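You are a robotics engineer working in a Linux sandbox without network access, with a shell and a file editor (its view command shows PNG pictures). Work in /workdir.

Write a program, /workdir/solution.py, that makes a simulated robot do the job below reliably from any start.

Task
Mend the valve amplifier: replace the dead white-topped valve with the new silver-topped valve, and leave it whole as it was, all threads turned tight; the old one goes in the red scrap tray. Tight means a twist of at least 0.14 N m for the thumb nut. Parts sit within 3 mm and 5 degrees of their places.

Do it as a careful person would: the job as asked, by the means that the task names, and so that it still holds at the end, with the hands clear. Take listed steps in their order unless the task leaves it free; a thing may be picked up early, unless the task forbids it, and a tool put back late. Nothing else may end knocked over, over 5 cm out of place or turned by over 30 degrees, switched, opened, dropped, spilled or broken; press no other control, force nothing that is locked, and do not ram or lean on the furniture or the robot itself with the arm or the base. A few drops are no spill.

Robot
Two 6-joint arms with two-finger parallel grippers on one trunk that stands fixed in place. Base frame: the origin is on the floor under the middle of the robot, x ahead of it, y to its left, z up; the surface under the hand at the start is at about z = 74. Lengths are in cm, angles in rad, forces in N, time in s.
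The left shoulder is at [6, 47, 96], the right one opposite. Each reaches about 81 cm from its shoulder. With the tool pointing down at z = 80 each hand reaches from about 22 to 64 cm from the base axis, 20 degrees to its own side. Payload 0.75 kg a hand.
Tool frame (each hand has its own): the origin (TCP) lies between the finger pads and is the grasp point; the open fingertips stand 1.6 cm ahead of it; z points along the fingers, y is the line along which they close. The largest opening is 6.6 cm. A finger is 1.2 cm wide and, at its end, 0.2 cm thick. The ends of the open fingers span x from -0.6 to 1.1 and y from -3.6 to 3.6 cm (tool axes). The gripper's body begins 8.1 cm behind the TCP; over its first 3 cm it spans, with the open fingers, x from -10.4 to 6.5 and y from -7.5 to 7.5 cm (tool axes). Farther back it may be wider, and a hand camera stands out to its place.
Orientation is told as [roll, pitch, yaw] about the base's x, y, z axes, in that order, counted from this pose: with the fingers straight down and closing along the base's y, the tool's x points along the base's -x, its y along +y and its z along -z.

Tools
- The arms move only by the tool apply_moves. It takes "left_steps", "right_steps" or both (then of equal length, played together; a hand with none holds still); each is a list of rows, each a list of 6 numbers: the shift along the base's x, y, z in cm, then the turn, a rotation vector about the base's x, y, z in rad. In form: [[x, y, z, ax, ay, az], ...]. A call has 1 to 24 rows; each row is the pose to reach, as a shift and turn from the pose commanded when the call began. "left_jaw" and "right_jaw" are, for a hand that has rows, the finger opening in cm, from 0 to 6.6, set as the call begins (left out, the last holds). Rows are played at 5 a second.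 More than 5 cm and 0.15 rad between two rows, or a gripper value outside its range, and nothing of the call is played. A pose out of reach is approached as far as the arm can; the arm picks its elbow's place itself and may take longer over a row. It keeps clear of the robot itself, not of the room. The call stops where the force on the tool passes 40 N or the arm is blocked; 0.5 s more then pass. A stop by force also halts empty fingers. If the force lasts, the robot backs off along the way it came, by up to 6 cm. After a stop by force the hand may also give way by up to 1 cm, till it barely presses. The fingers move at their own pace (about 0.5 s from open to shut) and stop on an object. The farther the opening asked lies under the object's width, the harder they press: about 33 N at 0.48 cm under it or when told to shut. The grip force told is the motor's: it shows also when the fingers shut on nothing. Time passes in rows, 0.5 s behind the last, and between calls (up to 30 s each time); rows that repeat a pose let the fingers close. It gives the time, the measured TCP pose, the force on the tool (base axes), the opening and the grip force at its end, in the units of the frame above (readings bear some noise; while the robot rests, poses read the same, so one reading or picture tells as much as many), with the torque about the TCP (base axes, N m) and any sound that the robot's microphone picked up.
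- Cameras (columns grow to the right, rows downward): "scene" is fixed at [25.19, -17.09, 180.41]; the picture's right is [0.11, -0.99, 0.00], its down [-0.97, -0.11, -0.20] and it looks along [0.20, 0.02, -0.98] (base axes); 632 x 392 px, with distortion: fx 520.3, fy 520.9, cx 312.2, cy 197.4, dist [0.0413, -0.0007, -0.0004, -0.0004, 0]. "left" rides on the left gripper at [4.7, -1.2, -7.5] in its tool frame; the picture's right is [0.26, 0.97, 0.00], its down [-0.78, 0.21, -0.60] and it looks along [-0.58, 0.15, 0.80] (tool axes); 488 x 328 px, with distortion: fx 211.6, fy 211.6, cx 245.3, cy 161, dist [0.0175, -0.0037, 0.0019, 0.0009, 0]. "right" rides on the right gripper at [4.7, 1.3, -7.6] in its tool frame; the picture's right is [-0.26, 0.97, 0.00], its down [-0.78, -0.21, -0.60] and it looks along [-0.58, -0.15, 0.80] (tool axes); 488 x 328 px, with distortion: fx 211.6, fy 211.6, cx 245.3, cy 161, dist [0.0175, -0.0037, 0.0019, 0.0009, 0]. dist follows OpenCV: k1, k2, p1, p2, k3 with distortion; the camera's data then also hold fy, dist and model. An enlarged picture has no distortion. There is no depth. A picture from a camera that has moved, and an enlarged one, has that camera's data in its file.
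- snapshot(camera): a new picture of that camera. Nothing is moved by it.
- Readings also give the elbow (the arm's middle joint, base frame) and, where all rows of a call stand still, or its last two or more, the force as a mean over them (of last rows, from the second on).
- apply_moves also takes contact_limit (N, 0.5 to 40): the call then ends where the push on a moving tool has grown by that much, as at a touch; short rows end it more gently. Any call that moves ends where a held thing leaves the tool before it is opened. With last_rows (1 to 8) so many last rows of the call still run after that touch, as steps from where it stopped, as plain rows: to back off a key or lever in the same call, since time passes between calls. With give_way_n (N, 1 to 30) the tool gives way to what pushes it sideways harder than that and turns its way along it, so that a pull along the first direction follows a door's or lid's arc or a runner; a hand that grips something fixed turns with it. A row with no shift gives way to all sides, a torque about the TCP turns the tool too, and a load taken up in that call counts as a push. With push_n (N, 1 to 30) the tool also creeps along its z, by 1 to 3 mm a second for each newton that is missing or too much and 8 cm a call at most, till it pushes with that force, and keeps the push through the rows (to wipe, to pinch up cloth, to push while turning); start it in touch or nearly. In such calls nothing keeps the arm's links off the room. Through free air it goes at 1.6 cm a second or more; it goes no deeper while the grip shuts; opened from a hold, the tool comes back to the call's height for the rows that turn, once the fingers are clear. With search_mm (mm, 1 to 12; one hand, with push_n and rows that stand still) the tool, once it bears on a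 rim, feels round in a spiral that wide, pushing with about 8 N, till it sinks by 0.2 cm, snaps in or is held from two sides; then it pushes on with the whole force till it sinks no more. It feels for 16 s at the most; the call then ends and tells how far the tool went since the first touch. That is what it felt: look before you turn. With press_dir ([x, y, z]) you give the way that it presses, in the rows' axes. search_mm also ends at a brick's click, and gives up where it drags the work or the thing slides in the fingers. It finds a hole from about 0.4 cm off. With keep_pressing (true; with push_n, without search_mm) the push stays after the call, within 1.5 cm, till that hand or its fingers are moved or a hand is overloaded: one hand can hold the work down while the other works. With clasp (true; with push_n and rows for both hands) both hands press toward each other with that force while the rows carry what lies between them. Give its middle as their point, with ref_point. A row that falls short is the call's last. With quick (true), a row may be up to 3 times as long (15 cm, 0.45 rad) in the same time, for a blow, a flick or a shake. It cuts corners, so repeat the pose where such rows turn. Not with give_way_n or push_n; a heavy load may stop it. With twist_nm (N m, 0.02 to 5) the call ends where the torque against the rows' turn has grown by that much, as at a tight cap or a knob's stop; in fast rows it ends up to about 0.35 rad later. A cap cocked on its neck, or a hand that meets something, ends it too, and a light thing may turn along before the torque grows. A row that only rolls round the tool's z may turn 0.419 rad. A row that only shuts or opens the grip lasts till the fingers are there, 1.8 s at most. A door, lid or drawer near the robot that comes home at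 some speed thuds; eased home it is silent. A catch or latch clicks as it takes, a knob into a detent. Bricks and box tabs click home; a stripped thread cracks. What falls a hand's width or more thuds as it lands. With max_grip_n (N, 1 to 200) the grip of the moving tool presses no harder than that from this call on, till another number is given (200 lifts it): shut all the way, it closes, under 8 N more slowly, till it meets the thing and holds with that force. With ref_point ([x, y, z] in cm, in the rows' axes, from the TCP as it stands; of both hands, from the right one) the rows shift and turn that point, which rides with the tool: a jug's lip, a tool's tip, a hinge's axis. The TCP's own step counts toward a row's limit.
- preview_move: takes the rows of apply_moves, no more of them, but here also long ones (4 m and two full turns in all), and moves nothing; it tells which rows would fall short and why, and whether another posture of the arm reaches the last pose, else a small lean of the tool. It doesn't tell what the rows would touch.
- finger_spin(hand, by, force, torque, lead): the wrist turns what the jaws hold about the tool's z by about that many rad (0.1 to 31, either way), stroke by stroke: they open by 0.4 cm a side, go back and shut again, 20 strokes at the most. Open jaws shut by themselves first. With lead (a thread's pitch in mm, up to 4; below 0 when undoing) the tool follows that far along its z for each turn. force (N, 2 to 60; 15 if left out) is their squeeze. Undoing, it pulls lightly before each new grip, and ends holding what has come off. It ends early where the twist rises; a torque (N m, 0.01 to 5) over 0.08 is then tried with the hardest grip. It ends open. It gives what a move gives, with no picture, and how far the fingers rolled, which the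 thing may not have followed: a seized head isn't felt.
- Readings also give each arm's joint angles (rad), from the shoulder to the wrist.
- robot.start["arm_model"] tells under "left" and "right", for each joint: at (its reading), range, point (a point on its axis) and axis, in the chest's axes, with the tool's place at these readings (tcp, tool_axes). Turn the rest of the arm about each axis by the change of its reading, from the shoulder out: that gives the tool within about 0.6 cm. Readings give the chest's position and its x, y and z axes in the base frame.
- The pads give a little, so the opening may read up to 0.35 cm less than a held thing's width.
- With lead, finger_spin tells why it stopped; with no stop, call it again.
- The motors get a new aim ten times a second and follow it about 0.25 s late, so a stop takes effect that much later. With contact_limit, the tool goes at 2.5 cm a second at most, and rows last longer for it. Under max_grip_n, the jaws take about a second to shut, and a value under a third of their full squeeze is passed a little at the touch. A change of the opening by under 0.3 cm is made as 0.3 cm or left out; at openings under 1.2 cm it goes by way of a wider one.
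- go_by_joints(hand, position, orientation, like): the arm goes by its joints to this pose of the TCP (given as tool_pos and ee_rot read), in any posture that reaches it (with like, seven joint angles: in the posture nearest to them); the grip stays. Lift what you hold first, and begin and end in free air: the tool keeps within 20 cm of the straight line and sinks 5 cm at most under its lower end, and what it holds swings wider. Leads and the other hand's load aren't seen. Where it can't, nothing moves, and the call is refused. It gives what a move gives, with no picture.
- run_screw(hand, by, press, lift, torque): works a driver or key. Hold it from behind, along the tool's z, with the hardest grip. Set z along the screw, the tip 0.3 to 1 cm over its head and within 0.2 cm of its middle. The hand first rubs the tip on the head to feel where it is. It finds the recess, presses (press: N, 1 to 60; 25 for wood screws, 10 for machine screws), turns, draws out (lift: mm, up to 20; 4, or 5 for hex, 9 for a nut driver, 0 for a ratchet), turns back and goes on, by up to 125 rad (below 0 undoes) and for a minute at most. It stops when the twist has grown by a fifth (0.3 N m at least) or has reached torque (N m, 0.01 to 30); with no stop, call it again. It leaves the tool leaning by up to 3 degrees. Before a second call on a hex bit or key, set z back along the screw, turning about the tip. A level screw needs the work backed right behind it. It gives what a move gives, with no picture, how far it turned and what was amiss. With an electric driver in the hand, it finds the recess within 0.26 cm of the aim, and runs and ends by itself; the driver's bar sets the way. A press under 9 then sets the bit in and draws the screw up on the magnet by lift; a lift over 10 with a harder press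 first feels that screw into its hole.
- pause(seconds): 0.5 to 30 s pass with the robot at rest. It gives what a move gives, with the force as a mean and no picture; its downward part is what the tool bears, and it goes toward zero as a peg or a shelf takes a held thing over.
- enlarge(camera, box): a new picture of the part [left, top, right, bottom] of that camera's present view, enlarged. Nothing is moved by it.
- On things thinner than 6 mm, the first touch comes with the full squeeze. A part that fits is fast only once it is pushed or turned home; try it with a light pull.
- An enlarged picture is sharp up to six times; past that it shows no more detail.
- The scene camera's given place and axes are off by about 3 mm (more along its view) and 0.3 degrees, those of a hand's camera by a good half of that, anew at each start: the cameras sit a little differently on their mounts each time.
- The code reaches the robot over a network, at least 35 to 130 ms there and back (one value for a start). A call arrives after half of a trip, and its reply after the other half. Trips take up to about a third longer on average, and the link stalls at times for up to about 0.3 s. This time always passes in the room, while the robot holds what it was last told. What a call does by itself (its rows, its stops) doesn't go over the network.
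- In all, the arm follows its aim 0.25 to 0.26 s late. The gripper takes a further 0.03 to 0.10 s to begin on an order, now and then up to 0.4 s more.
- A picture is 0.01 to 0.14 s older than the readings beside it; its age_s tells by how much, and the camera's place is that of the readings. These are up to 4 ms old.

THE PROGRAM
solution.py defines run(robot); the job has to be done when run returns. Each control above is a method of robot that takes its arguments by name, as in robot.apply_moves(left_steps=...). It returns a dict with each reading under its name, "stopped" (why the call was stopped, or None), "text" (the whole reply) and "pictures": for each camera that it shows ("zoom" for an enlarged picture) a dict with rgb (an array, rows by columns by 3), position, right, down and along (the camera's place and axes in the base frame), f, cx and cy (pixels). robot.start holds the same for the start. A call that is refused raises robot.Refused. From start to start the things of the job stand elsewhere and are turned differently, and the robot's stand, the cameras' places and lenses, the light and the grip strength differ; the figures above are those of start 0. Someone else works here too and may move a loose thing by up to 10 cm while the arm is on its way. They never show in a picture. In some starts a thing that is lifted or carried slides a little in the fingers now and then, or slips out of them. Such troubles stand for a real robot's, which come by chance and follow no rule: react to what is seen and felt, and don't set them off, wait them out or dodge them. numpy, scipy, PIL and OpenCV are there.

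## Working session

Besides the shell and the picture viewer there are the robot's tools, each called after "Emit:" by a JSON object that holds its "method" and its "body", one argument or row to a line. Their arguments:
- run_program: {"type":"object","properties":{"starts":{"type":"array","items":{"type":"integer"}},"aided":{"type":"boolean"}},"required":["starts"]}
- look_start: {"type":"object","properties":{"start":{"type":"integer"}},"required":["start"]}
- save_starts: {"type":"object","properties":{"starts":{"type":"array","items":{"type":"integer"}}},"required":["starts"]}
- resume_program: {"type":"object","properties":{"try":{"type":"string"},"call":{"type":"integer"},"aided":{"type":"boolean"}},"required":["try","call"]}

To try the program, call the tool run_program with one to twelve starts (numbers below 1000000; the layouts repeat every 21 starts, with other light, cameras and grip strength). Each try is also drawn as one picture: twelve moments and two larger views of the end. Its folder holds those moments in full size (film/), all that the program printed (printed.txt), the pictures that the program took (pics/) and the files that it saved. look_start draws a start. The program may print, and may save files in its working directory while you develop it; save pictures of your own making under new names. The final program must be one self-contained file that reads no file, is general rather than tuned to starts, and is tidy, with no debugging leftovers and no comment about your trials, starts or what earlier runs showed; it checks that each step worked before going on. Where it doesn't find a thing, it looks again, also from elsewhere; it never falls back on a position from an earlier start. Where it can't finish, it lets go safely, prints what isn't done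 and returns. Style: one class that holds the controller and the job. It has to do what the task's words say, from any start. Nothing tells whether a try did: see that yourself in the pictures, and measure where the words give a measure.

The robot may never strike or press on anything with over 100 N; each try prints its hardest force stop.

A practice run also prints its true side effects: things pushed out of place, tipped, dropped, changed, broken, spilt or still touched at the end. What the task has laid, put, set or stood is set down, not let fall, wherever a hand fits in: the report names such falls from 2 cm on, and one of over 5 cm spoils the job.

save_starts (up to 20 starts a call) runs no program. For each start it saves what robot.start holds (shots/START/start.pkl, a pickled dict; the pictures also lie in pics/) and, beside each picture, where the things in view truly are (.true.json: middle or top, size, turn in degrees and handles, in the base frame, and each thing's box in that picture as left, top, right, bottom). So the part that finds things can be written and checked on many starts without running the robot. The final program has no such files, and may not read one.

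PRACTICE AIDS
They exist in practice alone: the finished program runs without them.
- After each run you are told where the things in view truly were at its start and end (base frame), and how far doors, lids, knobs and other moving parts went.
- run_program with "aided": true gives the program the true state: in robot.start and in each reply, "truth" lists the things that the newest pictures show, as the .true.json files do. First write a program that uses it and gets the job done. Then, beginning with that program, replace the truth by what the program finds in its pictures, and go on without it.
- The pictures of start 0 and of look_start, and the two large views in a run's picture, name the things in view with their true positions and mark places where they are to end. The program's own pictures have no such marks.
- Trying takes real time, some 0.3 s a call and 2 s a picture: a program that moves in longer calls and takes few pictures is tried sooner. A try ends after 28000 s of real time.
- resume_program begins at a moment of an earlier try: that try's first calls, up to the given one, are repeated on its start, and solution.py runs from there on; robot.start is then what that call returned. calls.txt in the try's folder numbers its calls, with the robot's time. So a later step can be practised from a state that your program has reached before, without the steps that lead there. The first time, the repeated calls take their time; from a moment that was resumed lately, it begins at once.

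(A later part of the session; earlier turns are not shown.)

```bash
cd /workdir && cat src/a_*.py src/b_*.py src/c_*.py
```

```text
"""Mend the valve amplifier.

The amplifier is taken apart from the top (thumb nuts, cage, caps, retainer), the dead valve is laid in
the scrap tray, the new valve is stood up in the wooden block and plugged in, and all is put back.

The arms are soft and read their pose some degrees wrong, so edge models of the parts are fitted to the
hand cameras' pictures: the amplifier tells where a hand truly is, and a held part how it sits in the
fingers. Lengths are in cm, angles in rad, forces in N; poses are 4 x 4 matrices.
"""
from contextlib import suppress
from itertools import product
from types import SimpleNamespace as Record

import cv2
import numpy as np
from scipy.spatial import ConvexHull
from scipy.spatial.transform import Rotation

# ---------------------------------------------------------------------------------------------- geometry

EX, EY, EZ = np.eye(3)
DOWN = np.diag([-1., 1., -1.])
norm = np.linalg.norm


def unit(v):
    return v / np.maximum(norm(v, axis=-1, keepdims=True), 1e-9)


def rot(v):
    return cv2.Rodrigues(np.array(v, float))[0]


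def rvec(R):
    return Rotation.from_matrix(R).as_rotvec()


def wrapped(angle, period=2 * np.pi):
    return (angle + period / 2) % period - period / 2


def pose(p=(0, 0, 0), R=np.eye(3)):
    T = np.eye(4)
    T[:3, :3], T[:3, 3] = R, p
    return T


def turned(yaw):
    return pose(R=rot(yaw * EZ))


def inv(T):
    return pose(-T[:3, :3].T @ T[:3, 3], T[:3, :3].T)


def moved(T, points):
    return np.asarray(points, float) @ T[:3, :3].T + T[:3, 3]


def gap(goal, T):
    """Shift and rotation vector, in the outer axes, that take T to goal."""
    return np.r_[goal[:3, 3] - T[:3, 3], rvec(goal[:3, :3] @ T[:3, :3].T)]


def shifted(T, step):
    return pose(T[:3, 3] + step[:3], T[:3, :3] if len(step) == 3 else rot(step[3:]) @ T[:3, :3])


def nudged(T, step, about):
    """T after a shift and a turn about a point, all in T's own axes."""
    R = rot(step[3:])
    return T @ pose(about + step[:3] - R @ about, R)


def offset(T, origin, about):
    """The step by which nudged takes origin to T."""
    D = inv(origin) @ T
    return np.r_[moved(D, about) - about, rvec(D[:3, :3])]


def tilt(T):
    return np.arccos(np.clip(T[2, 2], -1, 1))


def headings(count):
    return np.arange(count) * 2 * np.pi / count


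def square(radius, step):
    """Level offsets that fill a square."""
    ticks = np.arange(-round(radius / step), round(radius / step) + 1) * step
    return np.array(list(product(ticks, ticks, [0])))


# ------------------------------------------------------------------------------------------------ shapes
# A piece is a pair of edge samples and the planes of a convex solid (or None). An edge sample is a row:
# point, tangent, the normals of the two faces that meet there, rounding radius, whether it shows as a
# crease, spacing, and the number of its solid. A sample without normals is the side of a round rod.

NO_EDGES = np.zeros((0, 16))


def samples(points, tangent, first, second, rounding, crease, spacing):
    E = np.full((len(points), 16), -1.)
    E[:, :3], E[:, 3:6], E[:, 6:9], E[:, 9:12] = points, tangent, first, second
    E[:, 12:15] = rounding, crease, spacing
    return E


def line(a, b, first, second, rounding=0, crease=True, step=.25):
    a, b = np.array(a, float), np.array(b, float)
    count = max(2, round(norm(b - a) / step))
    points = a + np.outer((np.arange(count) + .5) / count, b - a)
    return samples(points, unit(b - a), first, second, rounding, crease, norm(b - a) / count)


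def circle(count, axis=EZ, span=(0, 2 * np.pi)):
    angle = span[0] + (np.arange(count) + .5) * (span[1] - span[0]) / count
    across = np.roll(np.abs(axis), 1)
    return np.outer(np.cos(angle), across) + np.outer(np.sin(angle), np.roll(across, 1))


def ring(centre, radius, count, face=EZ, rounding=0, crease=True, flat=False, span=(0, 2 * np.pi)):
    out = circle(count, face, span)
    return samples(np.array(centre) + out * (radius - rounding) - face * rounding, np.cross(face, out), face,
                   face if flat else out, rounding, crease, radius * (span[1] - span[0]) / count)


def marks(*edges):
    return [(np.vstack(edges), None)]


def hull(points):
    return [(NO_EDGES, np.unique(ConvexHull(points).equations.round(6), axis=0))]


def solid(low, high):
    return [(NO_EDGES, np.c_[np.vstack([np.eye(3), -np.eye(3)]), np.r_[np.negative(high), low]])]


def box(low, high, rounding=0, corner=0, crease=False, bottom=False, upright=True, step=.25):
    (x0, y0, z0), (x1, y1, z1), r, c = low, high, rounding, max(corner, rounding)
    E = []
    for z, face in [(z1 - r, EZ)] + [(z0 + r, -EZ)] * bottom:
        E += [line([x, y0 + c, z], [x, y1 - c, z], face, side, r, crease, step)
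              for x, side in ((x0 + r, -EX), (x1 - r, EX))]
        E += [line([x0 + c, y, z], [x1 - c, y, z], face, side, r, crease, step)
              for y, side in ((y0 + r, -EY), (y1 - r, EY))]
    if upright:
        E += [line([x, y, z0 + r + .1], [x, y, z1 - r - .1], first, second, c, False, step)
              for x, first in ((x0 + c, -EX), (x1 - c, EX)) for y, second in ((y0 + c, -EY), (y1 - c, EY))]
    return [(np.vstack(E), solid(low, high)[0][1])]


def rod(foot, radius, length, axis=EZ, rounding=0, crease=True, top=0, bottom=0, step=.25):
    """A round rod; top and bottom are the numbers of samples round its ends."""
    foot, E = np.array(foot, float), [NO_EDGES]
    if top:
        E.append(ring(foot + axis * length, radius, top, axis, rounding, crease))
    if bottom:
        E.append(ring(foot, radius, bottom, -axis, 0, False))
    if step:
        E += [line(foot + axis * .05, foot + axis * (length - rounding - .05), 0, 0, side * radius, False, step)
              for side in (1, -1)]
    normals = np.vstack([circle(12, axis), axis, -axis])
    return [(np.vstack(E), np.c_[normals, -normals @ foot - np.r_[np.full(12, radius), length, 0]])]


def ball(centre, radius, count):
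    height, angle = np.linspace(-.95, .95, count)[:, None], np.arange(count) * 2.39996
    tangents = np.c_[np.sqrt(1 - height ** 2) * np.c_[np.cos(angle), np.sin(angle)], height]
    return marks(samples(np.tile(centre, (count, 1)), tangents, 0, 0, radius, False, 8 * radius / count))


def placed(pieces, T):
    out = []
    for E, planes in pieces:
        E = E.copy()
        E[:, :12] = (E[:, :12].reshape(-1, 3) @ T[:3, :3].T).reshape(-1, 12)
        E[:, :3] += T[:3, 3]
        out.append((E, None if planes is None else planes @ inv(T)))
    return out


def shape(pieces):
    edges, solids = [NO_EDGES], []
    for E, planes in pieces:
        edges.append(E.copy())
        edges[-1][:, 15] = -1 if planes is None else len(solids)
        solids += [] if planes is None else [planes]
    return Record(pieces=pieces, edges=np.vstack(edges), planes=np.vstack(solids + [np.zeros((0, 4))]),
                  starts=np.cumsum([0] + [len(planes) for planes in solids[:-1]]))


def distance(body, points):
    """How far each point at least is from the solids of a shape; below 0 inside."""
    return np.maximum.reduceat(points @ body.planes[:, :3].T + body.planes[:, 3], body.starts, axis=1).min(1)


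def hidden(body, points, eye, grow, owner=None):
    """Which points the solids of a shape hide from an eye."""
    if not len(body.planes):
        return np.zeros(len(points), bool)
    height = points @ body.planes[:, :3].T + body.planes[:, 3] - grow
    slope = (eye - points) @ body.planes[:, :3].T
    cut = -height / np.where(np.abs(slope) < 1e-9, 1e-9, slope)
    enter = np.maximum.reduceat(np.where(slope <= -1e-9, cut, 0), body.starts, axis=1)
    leave = np.minimum.reduceat(np.where(slope > -1e-9, cut, 1), body.starts, axis=1)
    hit = np.maximum(enter, 0) < np.minimum(leave, 1)
    if owner is not None:
        hit &= owner[:, None] != np.arange(hit.shape[1])
    return hit.any(1)


def skin(low, high, step=2):
    """Points on the faces of a box."""
    ticks = [np.linspace(a, b, int(np.ceil((b - a) / step)) + 1) for a, b in zip(low, high)]
    points = np.array(list(product(*ticks)))
    return points[(np.isclose(points, low) | np.isclose(points, high)).any(1)]


# ------------------------------------------------------------------------------------------------ models
# The bench frame lies on the table under the middle of the cage, with y along the cage and the knobs
# toward -x. A part's own frame lies in the middle of the face that it is seated on.

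NUT_Y, CAP_Y, VALVE_Y = 7.8, 5.6, 2.4
DECK_Z, SOCKET_Z, RETAINER_Z, CAP_Z, NUT_Z, BLOCK_Z = 3.8, 4.2, 11.02, 11.32, 13.5, 2.26
PINS = circle(8, span=(-np.pi / 8, 15 * np.pi / 8)) * .87


def chassis():
    pieces = (box([-4.02, -13, 0], [9.52, 13, DECK_Z], .32)
              + marks(line([-4.03, -12.5, 3.685], [-4.03, 12.5, 3.685], -EX, -EX))
              + box([5.24, 3.4, DECK_Z], [7.76, 11, 9.49]) + solid([4.2, 4.3, DECK_Z], [9.1, 10.2, 9])
              + box([5.24, -11.19, DECK_Z], [7.76, -5.22, 8.3]) + solid([4.2, -10.8, DECK_Z], [9.1, -5.9, 7.8])
              + rod([6.81, -.79, DECK_Z], 1.26, 4.76, rounding=.05, top=24))
    for y in (1.8, 6.2):
        pieces += rod([-4.02, y, 2.54], .84, 1.13, -EX, .08, False, top=20)
    for side in (1, -1):
        pieces += marks(line([-4.03, side * 12.82, .7], [-4.03, side * 12.82, 3.1], -EX, -EX))
        for y, radius, shoulder, pin, tip in ((CAP_Y, .45, RETAINER_Z, .23, 12.5), (NUT_Y, .4, 13.3, .25, 14.65)):
            pieces += rod([0, side * y, DECK_Z], radius, shoulder - DECK_Z, top=14, step=.5)
            pieces += rod([0, side * y, shoulder], pin, tip - shoulder - .15, step=.2)
            pieces += marks(ring([0, side * y, tip], .14, 10, flat=True))
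        socket = np.array([0, side * VALVE_Y, SOCKET_Z])
        pieces += rod(socket - .4 * EZ, 1.67, .4, rounding=.05, top=32, step=0)
        pieces += marks(ring(socket, .4, 16, flat=True), *[ring(socket + pin, .15, 6, flat=True) for pin in PINS])
    return pieces


def retainer():
    (edges, planes), = box([-1.8, -6.6, 0], [1.8, 6.6, .3], corner=1, bottom=True, upright=False, step=.2)
    corners = [ring([x, y, z], 1, 6, face, crease=False, span=(k * np.pi / 2, (k + 1) * np.pi / 2))
               for k, (x, y) in enumerate([(.8, 5.6), (-.8, 5.6), (-.8, -5.6), (.8, -5.6)])
               for z, face in ((.3, EZ), (0, -EZ))]
    holes = [ring([0, side * y, .3], radius, count, flat=True)
             for y, radius, count in ((VALVE_Y, 1.03, 24), (CAP_Y, .3, 12)) for side in (1, -1)]
    return [(np.vstack([edges] + corners + holes), planes)]


def valve():
    return (rod([0, 0, 0], 1.48, 2, rounding=.03, top=32, bottom=32, step=.2) + rod([0, 0, 2], 1.41, 3.7, step=.3)
            + ball([0, 0, 5.77], 1.41, 48) + rod([0, 0, 5.7], .8, 1.1, step=0)
            + rod([0, 0, 0], .39, 1.4, -EZ, .15, False, top=12))


def tray():
    (edges, _), = box([-4.5, -6.5, 0], [4.5, 6.5, 2.8], corner=.8, crease=True, upright=False)
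    walls = solid([4.2, -6.4, 0], [4.4, 6.4, 2.7]) + solid([-4.4, 6.2, 0], [4.4, 6.4, 2.7])
    return marks(edges) + walls + placed(walls, turned(np.pi))


def kind(name, pieces, **traits):
    """A sort of thing. Its traits:
    clear: the share of its outline that shows even in a poor picture;
    rest: its pose on the table, with its coloured middle over the origin; level, size: that middle's height
    and radius; colour: its chroma, or None if it is just dark; folds: its symmetry about z, 0 if round;
    width, opening, hold: how wide it is in the fingers, how far they open for it and how high they take it;
    entry: how high over its seat it first meets what guides it; mouth: its point that meets the guide.
    """
    body = shape(pieces)
    points = np.c_[body.edges[::3, :3], np.abs(body.edges[::3, 12])]
    middle = (points[:, :3].min(0) + points[:, :3].max(0)) / 2
    return Record(**{'name': name, 'shape': body, 'points': points, 'middle': middle, 'rest': pose(), 'folds': 0,
                     'span': (norm(points[:, :3] - middle, axis=1) + points[:, 3]).max(), 'mouth': np.zeros(3),
                     'guided': traits.get('entry'), 'askew': .02, 'clear': .48, **traits})


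CHASSIS = chassis()
NUT = kind('thumb nut', rod([0, 0, .44], 1.07, 1.02, rounding=.05, top=32, bottom=32, step=.15)
           + marks(ring([0, 0, 1.46], .25, 16, flat=True)),
           colour=(.22, -1), level=1.3, size=1, width=2.1, opening=3.3, hold=1.65, entry=1.15, askew=.22,
           clear=.38)
CAP = kind('cap', rod([0, 0, 0], .75, 1.53, crease=False, top=24, bottom=24, step=.12)
           + marks(ring([0, 0, 1.68], .6, 20, flat=True)),
           colour=(-.5, .55), level=1.2, size=.75, width=1.3, opening=2.8, hold=1.5, entry=1.18, clear=.38)
CAGE = kind('cage', box([-2.8, -9, 0], [2.8, 9, 9.7], corner=.37, bottom=True)
            + marks(*[ring([0, y, 9.7], .31, 12, flat=True) for y in (NUT_Y, -NUT_Y)]),
            colour=None, level=8, size=3, folds=2, width=5.55, opening=6.6, hold=7.4, entry=1.35, guided=10.85,
            mouth=9.5 * EZ, clear=.55)
RETAINER = kind('retainer', retainer(),
                colour=(.8, -.15), level=.3, size=2, folds=2, width=3.5, opening=4.8, hold=1, entry=1.48)
VALVE = kind('valve', valve(), rest=pose([-1, 0, 1.49], rot(np.pi / 2 * EY)), colour=(.25, -.04), level=1.7, size=1.3,
             folds=1, width=2.8, opening=4.3, hold=4.5, entry=1.4, mouth=-1.4 * EZ, clear=.35)
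BLOCK = kind('wooden block', box([-2.38, -2.38, .63], [2.38, 2.38, BLOCK_Z], corner=.22, crease=True)
             + box([-2.39, -3.79, 0], [2.39, 3.79, .63], .05, bottom=True, upright=False)
             + marks(ring([0, 0, BLOCK_Z], 1.1, 32, flat=True)), colour=(.38, -.5), level=2, size=2.4, folds=2)
TRAY = kind('scrap tray', tray(), colour=(1.1, 0), level=2, size=4, folds=2)
AMPLIFIER = kind('amplifier', CHASSIS + placed(CAGE.shape.pieces, pose(DECK_Z * EZ)),
                 colour=None, level=12, size=3, folds=1)

# -------------------------------------------------------------------------------------------------- arms
# Poses of an arm are counted from its shoulder; side is 1 for the right arm and -1 for the left one.

SHOULDER, UPPER_ARM, FOREARM, WRIST = np.array([6., -47, 0]), np.array([5.955, 0, 30]), 30., 19.98
LOWEST = np.array([-2.9, -1.7, .6, -2.95, .3, -2.95])
HIGHEST = np.array([2.9, 1.15, 2.6, 2.95, 2.12, 2.95])
PAD = .6 * EZ
HAND_BOXES = (([-3, -7.5, -11.3], [3, 7.5, -8.1]), ([-3, -3, -23], [3, 3, -12]),
              ([-11.3, -2.4, -15.5], [-5.5, 2.4, -10]), ([4.3, -2.6, -9.6], [6.5, 2.6, -7.4]))
HAND_BODY = np.vstack([skin(*corners) for corners in HAND_BOXES])


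def forward(q, side):
    """The tool's pose, and a point and the direction of each joint's axis."""
    T, points, axes = pose(), [], []
    links = (0 * EZ, 0 * EZ, UPPER_ARM, FOREARM * EZ, 0 * EZ, 0 * EZ)
    for link, axis, angle in zip(links, (side * EZ, EY, EY, side * EZ, EY, side * EZ), q):
        T = T @ pose(link, rot(axis * angle))
        points.append(T[:3, 3])
        axes.append(T[:3, :3] @ axis)
    return T @ pose(WRIST * EZ), np.array(points), np.array(axes)


def jacobian(q, side, point):
    """How a point of the tool shifts and turns with each joint."""
    T, points, axes = forward(q, side)
    return np.c_[np.cross(axes, moved(T, point) - points), axes].T


def inverse(T, side, straightest):
    """Joint angles for a pose. Where the elbow would be too straight, the tool leans about its pads."""
    pad, R, hand, upper = moved(T, PAD), T[:3, :3], WRIST + PAD[2], norm(UPPER_ARM)
    kink = np.arctan2(UPPER_ARM[0], UPPER_ARM[2])
    reach = upper ** 2 + FOREARM ** 2 + 2 * upper * FOREARM * np.cos(straightest - kink)
    allowed = np.arccos(np.clip((pad @ pad + hand ** 2 - reach) / (2 * hand * norm(pad)), -1, 1))
    R = rot(unit(np.cross(R[:, 2], pad)) * max(0, np.arccos(R[:, 2] @ unit(pad)) - allowed)) @ R
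    wrist = pad - hand * R[:, 2]
    heading = np.arctan2(wrist[1], wrist[0])
    elbow = kink + np.arccos(np.clip((wrist @ wrist - upper ** 2 - FOREARM ** 2) / (2 * upper * FOREARM), -1, 1))
    arm = UPPER_ARM + FOREARM * rot(elbow * EY)[:, 2]
    pitch = np.arctan2(norm(wrist[:2]), wrist[2]) - np.arctan2(arm[0], arm[2])
    M = (rot(heading * EZ) @ rot((pitch + elbow) * EY)).T @ R
    return np.array([side * heading, pitch, elbow, side * np.arctan2(M[1, 2], M[0, 2]),
                     np.arccos(np.clip(M[2, 2], -1, 1)), side * np.arctan2(M[2, 1], -M[2, 0])])


def within_range(q, slack=0.):
    return bool(np.all((np.array(q) > LOWEST - slack) & (np.array(q) < HIGHEST + slack)))


def burden(q, side):
    """How hard the hand's weight turns each joint, about 1 at most."""
    return -jacobian(q, side, -8 * EZ)[2] / [1, 50, 30, 12, 12, np.inf]


def lag(q, side, way):
    """How far past q a joint has to be aimed, for weight and friction, if it arrives going a given way."""
    load = burden(q, side)
    friction = np.array([.0025, .004, .003, .0025, .004, .003]) + np.abs(load) * [0, .0125, .003, .001, .001, 0]
    return way * friction - load * [0, .02, .009, .002, .002, 0]


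def finger_edges(width):
    ends = (([-.05, -.007, 1.672], [.7, -.007, 1.66]), ([-.207, .007, 1.527], [-1.462, .355, -2]),
            ([.829, .329, 1.55], [1.316, 1.308, -.8]))
    return shape(marks(*[line(*(np.array(pair) + width / 2 * EY) * [1, side, 1], EX - EZ, EX - EZ, step=.1)
                         for pair in ends for side in (1, -1)]))


def finger_solids(width):
    tip = [*product((-.24, .93), (-.08, .35), [1.76]), *product((-2.8, 2.4), (.42, 3.4), [-5.5])]
    root = [(x, y, z) for x, z in ((2.1, -3.3), (2.95, -4.3), (3.2, -6.8), (-2.8, -6.8), (-2.8, -5.5))
            for y in (.17, 3.4)]
    return [hull((np.array(corners) + width / 2 * EY) * [1, side, 1])[0] for corners in (tip, root) for side in (1, -1)]


def hand_points(width):
    """Points on the hand, each with the room that it needs."""
    tip = np.array(list(product((-.16, .35, .85), (0, .27), [1.68], [0])))
    root = np.array(list(product((-2.7, 0, 2.9), (.4, 3.3), [-5.5], [.7])))
    finger = np.linspace(tip, root, 10).reshape(-1, 4) + [0, width / 2, 0, 0]
    return np.vstack([finger, finger * [1, -1, 1, 1], np.c_[HAND_BODY, np.full(len(HAND_BODY), 1.2)]])


def grip_pose(height, yaw, lean=0.):
    """The tool with its pads on the z axis, leaning about the line that they close along."""
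    return pose(height * EZ, rot(yaw * EZ) @ DOWN @ rot(lean * EY)) @ pose(-PAD)
```

```bash
cd /workdir && cat src/f_*.py src/g_*.py
```

```text
    # -------------------------------------------------------------------------------------------- seeing

    def look(self, hand, focus=None, radius=None):
        """A view from a hand's camera: all of it, or enlarged to a ball round a point."""
        T, corners = self.where(hand) @ hand.mount, np.r_[0, 0, hand.size]
        if focus is not None:
            ahead = moved(inv(T), focus)
            half = np.clip(radius * hand.f / max(ahead[2], 1) / hand.size[1], 1 / 12, 1 / 2) * hand.size
            middle = np.clip(project(hand, ahead), half, hand.size - half)
            corners = np.r_[middle - half, middle + half]
        reply = self.robot.enlarge(camera=hand.name, box=[round(corner) for corner in corners])
        return make_view(reply['pictures']['zoom'], T, hand.cast)

    def screens(self, hand, held=True):
        """What of the robot, and of its load, may hide things from a hand's camera."""
        T = self.where(hand)
        screens = [(shape(finger_solids(self.width(hand))), T), (shape(self.other_hand(hand)), pose())]
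        return screens + [(hand.held.sort.shape, T @ hand.grip)] if held and hand.held else screens

    def calibrate(self, hand):
        """Find where the camera sits on the hand, from the fingers in its picture."""
        T = self.where(hand)
        view = self.look(hand, moved(T, EZ), 3.5)
        cov = np.diag([.17, .17, .17, .002, .002, .002]) ** 2
        found = match(finger_edges(self.width(hand)), T, cov, view, about=hand.mount[:3, 3])
        if found.score > .5:
            hand.mount = inv(found.T) @ view.T
        return found

    def locate(self, hand, views, slack=1.):
        """Learn where a hand is from how the amplifier and the block show in its views."""
        believed, origin = self.where(hand), np.zeros(3)

        def apparent(state):
            return offset(believed @ inv(self.where(hand, state=state)), pose(), origin)

        self.cov[42:, 42:] += np.diag([.01, .01, 0, .0007]) ** 2
        H = np.array([apparent(self.state + 1e-4 * change) / 1e-4 for change in np.eye(46)]).T
        S = H @ self.cov @ H.T + np.diag([.03, .03, .03, .001, .001, .001]) ** 2
        pieces, screens = list(CHASSIS), self.screens(hand)
        for thing in self.things.values():
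            if thing.T is not None and (thing.fitted or thing.sort is BLOCK):
                pieces += placed(thing.sort.shape.pieces, thing.T)
            elif thing.T is not None:
                screens.append((thing.sort.shape, thing.T))
        body = shape(pieces)
        found = match(body, pose(), S * slack ** 2, views[0], screens)
        if len(views) > 1:
            found = fit(body, pose(), 4 * S * slack ** 2, views, screens, start=found.T)
        found.good = found.score > .4 + 4 / max(found.support, 1)
        if found.good:
            gain = self.cov @ H.T @ np.linalg.inv(S)
            after = np.linalg.inv(np.linalg.inv(found.cov) + np.linalg.inv(S) * (1 - .25 / slack ** 2))
            self.cov = self.cov - gain @ (S - after) @ gain.T
            for _ in range(3):
                remaining = self.where(hand) @ inv(believed) @ found.T
                self.state = self.state + gain @ offset(remaining, pose(), origin)
        for view in views:
            view.T = self.where(hand) @ hand.mount
        return found

    def inspect(self, hand, views):
        """Measure how the held part sits in the fingers: about as it was taken, unless it has clearly slid."""
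        sort, T, fingers = hand.held.sort, self.where(hand), self.screens(hand, held=False)
        pad, fits = moved(inv(hand.taken), PAD), []
        for shifts, pitch in ([.12, .025, .08], .015), ([.5, .025, .9], .12):
            cov = doubt(hand.taken, shifts, [.005, pitch, .005])
            found = match(sort.shape, T @ hand.taken, cov, views[-1], fingers, pad, tries=600)
            fits.append(fit(sort.shape, T @ hand.taken, 4 * cov, views, fingers, pad, (3, 3), found.T))
        slid = fits[1].score > fits[0].score + .07
        found = fits[int(slid)]
        found.good = found.score > .35
        if found.good:
            hand.grip = inv(T) @ found.T
            hand.taken = hand.grip if slid else hand.taken
        return found

    def sight(self, hand, focus=None, radius=3., slack=1.):
        """Look, all round and closely at a point, and learn where the hand and what it holds are."""
        views = [self.look(hand)] + ([] if focus is None else [self.look(hand, focus, radius)])
        self.locate(hand, views, slack)
        if hand.held:
            self.inspect(hand, views)
        return views

    def spot(self, hand, thing, view, spread=.35, height=.04):
        """Measure a thing that should be near its known place. One that rests on something keeps its height."""
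        sort, screens = thing.sort, self.screens(hand) + [(self.scene(without=thing), pose())]
        cov = doubt(thing.T, [spread, spread, height], [height / 10, height / 10, spread / 6 if sort.folds else .001])
        found = match(sort.shape, thing.T, cov, view, screens, sort.middle, tries=600)
        found.good = found.score > .85 * sort.clear
        if found.good and not thing.fitted:
            step = np.r_[moved(found.T, sort.middle) - moved(thing.T, sort.middle), gap(found.T, thing.T)[3:]]
            axes = np.kron(np.eye(2), thing.T[:3, :3].T)
            thing.T = nudged(thing.T, axes @ (step * [1, 1, 0, 0, 0, 1]), sort.middle) if height < .1 else found.T
        return found

    def seek(self, hand, thing, view, centre, radius):
        """Look closely at the patches of a thing's colour that a view shows within a square, and within reach."""
        sort, screens = thing.sort, self.screens(hand) + [(self.scene(without=thing), pose())]
        spots, best = patches(sort, view, screens, centre, radius), sort.clear
        ahead = moved(self.bench(), spots)[:, 0]
        for patch in spots[(ahead > NEAR_X - 3) & (ahead < FAR_X + 3)][:3]:
            close = self.look(hand, patch, 1.7 * sort.span + 1)
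            found = recognise(sort, close, screens, patch)
            if found.score > best and found.support > 30:
                T = settled(found.T, sort)
                face = moved(T @ inv(sort.rest), square(.5 * sort.size, .1 * sort.size) + sort.level * EZ)
                if tint(close, face[in_sight(close, face, screens)], sort.colour).sum() > .2 * len(face):
                    thing.T, best = T, found.score
            if best > sort.clear + .15:
                break
        return thing.T is not None

    def seek_seated(self, hand, thing):
        """See whether a thing that was lost over a seat has dropped back onto it."""
        sort, block = thing.sort, self.things['block']
        seats = [thing.seat] + [block.T @ pose(BLOCK_Z * EZ)] * (sort is VALVE) if block.T is not None else [thing.seat]
        for seat in seats:
            if seat is not None and thing.last is not None and norm(thing.last[:2] - seat[:2, 3]) < 4:
                thing.T = shifted(seat, .4 * sort.entry * EZ)
                found = self.spot(hand, thing, self.look(hand, moved(seat, sort.middle), sort.span + 2), .15, .5)
                if found.score > sort.clear and found.support > 25:
                    thing.T, thing.fitted = shifted(seat, (found.T - seat)[2, 3] * EZ), seat is thing.seat
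                    return True
                thing.T = None
        return False

    def lookouts(self, hand):
        """Poses from which a hand's camera sees the table in front of the robot."""
        return [self.in_front(x, -y * hand.side, 108, 0, lean)
                for x, y, lean in ((33, 14, .12), (33, 14, -.15), (35, 36, -.15), (35, 36, .15))]

    def find_amplifier(self, hand):
        for k in range(len(self.lookouts(hand))):
            self.travel(hand, self.lookouts(hand)[k], jaw=6.6)
            view, screens = self.look(hand), self.screens(hand)
            bench = self.bench()
            for patch in patches(AMPLIFIER, view, screens, view.T[:2, 3] + [20, 0], 36)[:3]:
                found, kept = recognise(AMPLIFIER, view, screens, patch, slack=7), (self.state.copy(), self.cov.copy())
                if found.score > .4 and found.support > 50:
                    T = bench @ found.T
                    self.state[42:] = T[0, 3], T[1, 3], 0, np.arctan2(T[1, 0], T[0, 0])
                    self.cov[42:, 42:] = np.diag([3, 3, .5, .1]) ** 2
                    if self.locate(hand, [self.look(hand)]).score > .62:
                        return
                    self.state, self.cov = kept
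        raise Trouble('the amplifier was not found')

    def recall(self, thing):
        """Look for a thing if it is missing, with the hand on the side where it was."""
        if thing.T is None and not any(hand.held is thing for hand in self.hands):
            leftward = thing.sort is TRAY if thing.last is None else moved(self.bench(), thing.last)[1] > 5
            self.find(self.use(self.left if leftward else self.right), thing)

    def find(self, hand, thing):
        """Look for a thing: round where it was last, then from one lookout after another."""
        middle = moved(inv(self.bench()), [42, -20 * hand.side, 74])
        places = [(lookout, middle, 30) for lookout in self.lookouts(hand)]
        if thing.last is not None:
            x, y, _ = moved(self.bench(), thing.last)
            above = [self.in_front(np.clip(x, 30, 50), y, 98, yaw) for yaw in (0, 2, -2)]
            places = [(T, thing.last, 16) for T in above if within_range(self.solve(hand, T))] + places
        for lookout, centre, radius in [(None, middle if thing.last is None else thing.last, 30)] + places:
            with suppress(Trouble):
                if lookout is not None:
                    self.travel(hand, lookout, jaw=6.6)
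                view = self.sight(hand)[0]
                if self.seek_seated(hand, thing) or self.seek(hand, thing, view, centre, radius):
                    return
        raise Trouble(f'the {thing.name} was not found')

    # ------------------------------------------------------------------------------------------ handling

    def trim(self, hand, goal, point=PAD, turning=False, above=0., within=.003):
        """Bring a point of the tool to its place at goal, or to where the shoulder alone will lower it there.

        The wrist makes small corrections; for a large one, or one in height, the arm comes down anew.
        """
        weights, bias, free = np.diag([1, 1, 1, 0, 0, 20 * turning]), 0, [1, 3, 4, 5]
        for tries_left in range(6, -1, -1):
            T, change = self.where(hand), np.zeros(6)
            J = np.kron(np.eye(2), self.bench()[:3, :3].T) @ jacobian(self.joints(hand), hand.side, point)
            miss = np.r_[moved(goal, point) - moved(T, point), gap(goal, T)[3:]]
            change[free] = np.linalg.lstsq(weights @ J[:, free], weights @ miss, rcond=.002)[0]
            leaning = norm(gap(self.where(hand, self.solve(hand, goal)), shifted(T, J @ change))[3:5])
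            change[1], low = 0, miss[2] + above
            coarse = abs(low) > .3 or np.abs(change[3:5]).max() > .03 or leaning > .04
            if not tries_left or not coarse and np.abs(change).max() < within:
                break
            if coarse and tries_left > 2:
                bias = np.clip(bias + .6 * low, -.6, .6)
                aim = shifted(goal, (above + bias) * EZ)
                aim = shifted(aim, (moved(goal, point) - moved(self.where(hand, self.solve(hand, goal)), point)))
                self.glide(hand, shifted(aim, 1.2 * EZ))
                self.glide(hand, aim, .5)
            else:
                self.inch(hand, np.clip(change, -.03, .03), rows=1)
        if norm(miss[:3] + above * EZ) > .7 + above / 2:
            raise Trouble(f'the {hand.name} hand does not get to its place')

    def lower(self, hand, depth, point):
        """Lower a point of the tool by the shoulder alone."""
        change = np.eye(6)[1] * -depth / jacobian(self.joints(hand), hand.side, point)[2, 1]
        self.inch(hand, change, rows=int(abs(depth) / .3) + 1)

    def settle(self, hand, goal, point, turning=False, beyond=0.):
        """From just above, bring a point of the tool down to its place at goal, or try to bring it beyond."""
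        self.trim(hand, goal, point, turning, HOVER)
        self.lower(hand, (moved(self.where(hand), point) - moved(goal, point))[2] + beyond, point)

    def press(self, hand, goal, force):
        """Aim at a pose and as far beyond it, downward, as gives a force there."""
        q = self.solve(hand, goal)
        torques = -force * jacobian(q, hand.side, PAD)[2]
        hand.way = np.where(COMPLIANCE > 0, np.sign(torques), hand.way)
        command = q + lag(q, hand.side, hand.way) + COMPLIANCE * torques
        self.play(hand, np.linspace(hand.command, command, 5)[1:])

    def headroom(self, thing, T):
        """How far above a grip the fingertips are well clear of the thing."""
        top = (moved(thing.T, thing.sort.points[:, :3])[:, 2] + thing.sort.points[:, 3]).max()
        return top - moved(T, 1.68 * EZ)[2] + 1.8

    def approach(self, hand, thing, grip, spread=.4, height=.04):
        """Put the open fingers round a thing, after a look at it from just above."""
        sort, room = thing.sort, self.headroom(thing, thing.T @ grip)
        self.travel(hand, shifted(thing.T @ grip, room * EZ), jaw=sort.opening)
        views = self.sight(hand, moved(thing.T, sort.middle), sort.span + 1.5)
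        if not self.spot(hand, thing, views[1], .1 if thing.fitted else spread, height).good and not thing.fitted:
            self.lose(thing, thing.T)
        self.glide(hand, shifted(thing.T @ grip, (room - 1) * EZ))
        self.glide(hand, shifted(thing.T @ grip, HOVER * EZ), .8)
        self.settle(hand, thing.T @ grip, moved(inv(grip), NUT.middle) if sort is NUT else PAD)

    def lose(self, thing, T):
        thing.T, thing.last, thing.fitted = None, moved(T, thing.sort.middle), False
        raise Trouble(f'the {thing.name} is not where it was')

    def confirm(self, hand, thing):
        """See that a thing on the table has not been moved."""
        if not self.spot(hand, thing, self.sight(hand)[0], .5).good:
            self.lose(thing, thing.T)

    def check_grip(self, hand, thing):
        if abs(self.width(hand) - thing.sort.width) > .4:
            self.lose(thing, thing.T)

    def grasp(self, hand, thing, grip):
        """Shut the fingers on a thing; they centre it and square it to their faces."""
        self.set_jaw(hand, 0)
        self.check_grip(hand, thing)
        astray = offset(inv(self.where(hand)) @ thing.T @ grip, pose(), PAD)
        hand.taken = hand.grip = nudged(pose(), astray * [1, 0, 1, 0, 1, 0], PAD) @ inv(grip)
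        hand.held, thing.T = thing, None

    def choose(self, thing, grips, goals, hands=None):
        plan = self.plan(thing, grips, goals, hands or self.hands)
        if plan.cost == np.inf:
            raise Trouble(f'there is no good grip for the {thing.name}')
        return plan

    def fetch(self, thing, grips, goals, hands=None):
        """Have a thing in a hand, lifted clear, in a grip that suits one of some goals."""
        self.recall(thing)
        plan = self.choose(thing, grips, goals, hands)
        hand = self.use(plan.hand)
        if not hand.held:
            self.approach(hand, thing, plan.grip)
            self.grasp(hand, thing, plan.grip)
            self.rise(hand, thing.sort.entry + .5, .4)
            self.rise(hand, (thing.sort.guided - thing.sort.entry) * thing.fitted + 1.5)
            thing.fitted = False
        return hand, plan.goal

    def use(self, hand):
        """Get the other hand out of this one's way."""
        other = self.left if hand is self.right else self.right
        if -other.side * moved(self.bench(), self.where(other)[:3, 3])[1] < 36:
            self.stand_by(other)
        return hand

    def release(self, hand, T):
        """Let go of the held thing, which now stands at T, and draw back to where the camera sees it."""
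        thing = hand.held
        self.set_jaw(hand, thing.sort.opening)
        hand.held, thing.T = None, T
        self.rise(hand, self.headroom(thing, self.where(hand)))
        views = self.sight(hand, moved(T, thing.sort.middle), thing.sort.span + 1.5)
        if not self.spot(hand, thing, views[1], .1 if thing.fitted else .3).good:
            self.lose(thing, T)

    def set_down(self, hand, goal):
        self.travel(hand, shifted(goal @ inv(hand.grip), 2.5 * EZ))
        self.sight(hand)
        self.glide(hand, shifted(goal @ inv(hand.grip), .6 * EZ))
        self.glide(hand, goal @ inv(hand.grip), .3)
        self.release(hand, goal)

    def height_over(self, hand, seat):
        """How high the held part is over its seat. The arm bends when it presses, so this is not kept."""
        kept, mouth = (self.state, self.cov.copy()), hand.held.sort.mouth
        self.sight(hand, slack=2.5)
        height = moved(self.where(hand) @ hand.grip, mouth)[2] - moved(seat, mouth)[2]
        self.state, self.cov = kept
        return height

    def engage(self, hand, seat, feel=False):
        """Start the held part onto the pins or into the hole of its seat, trying round about if it sticks.

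        With feel it is twisted till its pins drop in. Gives the seat, turned as the part then is.
        """
        sort = hand.held.sort
        focus, keyed = moved(seat, sort.mouth + sort.entry * EZ), sort.folds == 2

        def over(height):
            return shifted(seat, height * EZ) @ inv(hand.grip)

        self.travel(hand, over(sort.guided + 2.4))
        self.sight(hand, focus, sort.span + 2)
        self.glide(hand, over(sort.guided + 1.4))
        for aside in np.vstack([np.zeros((3, 3)), .13 * circle(6)[[0, 3, 1, 4, 2, 5]], .25 * circle(6)]):
            self.glide(hand, over(sort.entry + 1.4))
            self.glide(hand, over(sort.entry + HOVER), .4)
            self.sight(hand, focus, sort.span + 2)
            point = moved(hand.grip, sort.mouth)
            self.settle(hand, shifted(over(sort.entry), aside), point, keyed, beyond=1)
            if feel:
                self.twist_in(hand, point)
            if self.height_over(hand, seat) < sort.entry - .28:
                return seat @ turned(0 if keyed else gap(self.where(hand) @ hand.grip, seat)[5])
        raise Trouble(f'the {hand.held.name} does not go onto its seat')

    def twist_in(self, hand, point):
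        """Turn a valve that bears on its pins, by one pin's spacing at the most, till it sinks."""
        start, way = moved(self.where(hand), point)[2], -np.sign(hand.command[5])
        for _ in range(9):
            if moved(self.where(hand), point)[2] < min(start - .25, SOCKET_Z - .2):
                return self.lower(hand, .5, point)
            self.roll(hand, .1 * way)

    def push_home(self, hand, seat, force):
        """Press the engaged part down onto its seat, and see that it is there."""
        for share in (.3, .7, 1):
            self.press(hand, seat @ inv(hand.grip), share * force)
        height = self.height_over(hand, seat)
        self.press(hand, shifted(seat, height * EZ) @ inv(hand.grip), 0)
        if height > .45:
            raise Trouble(f'the {hand.held.name} does not go home')
```

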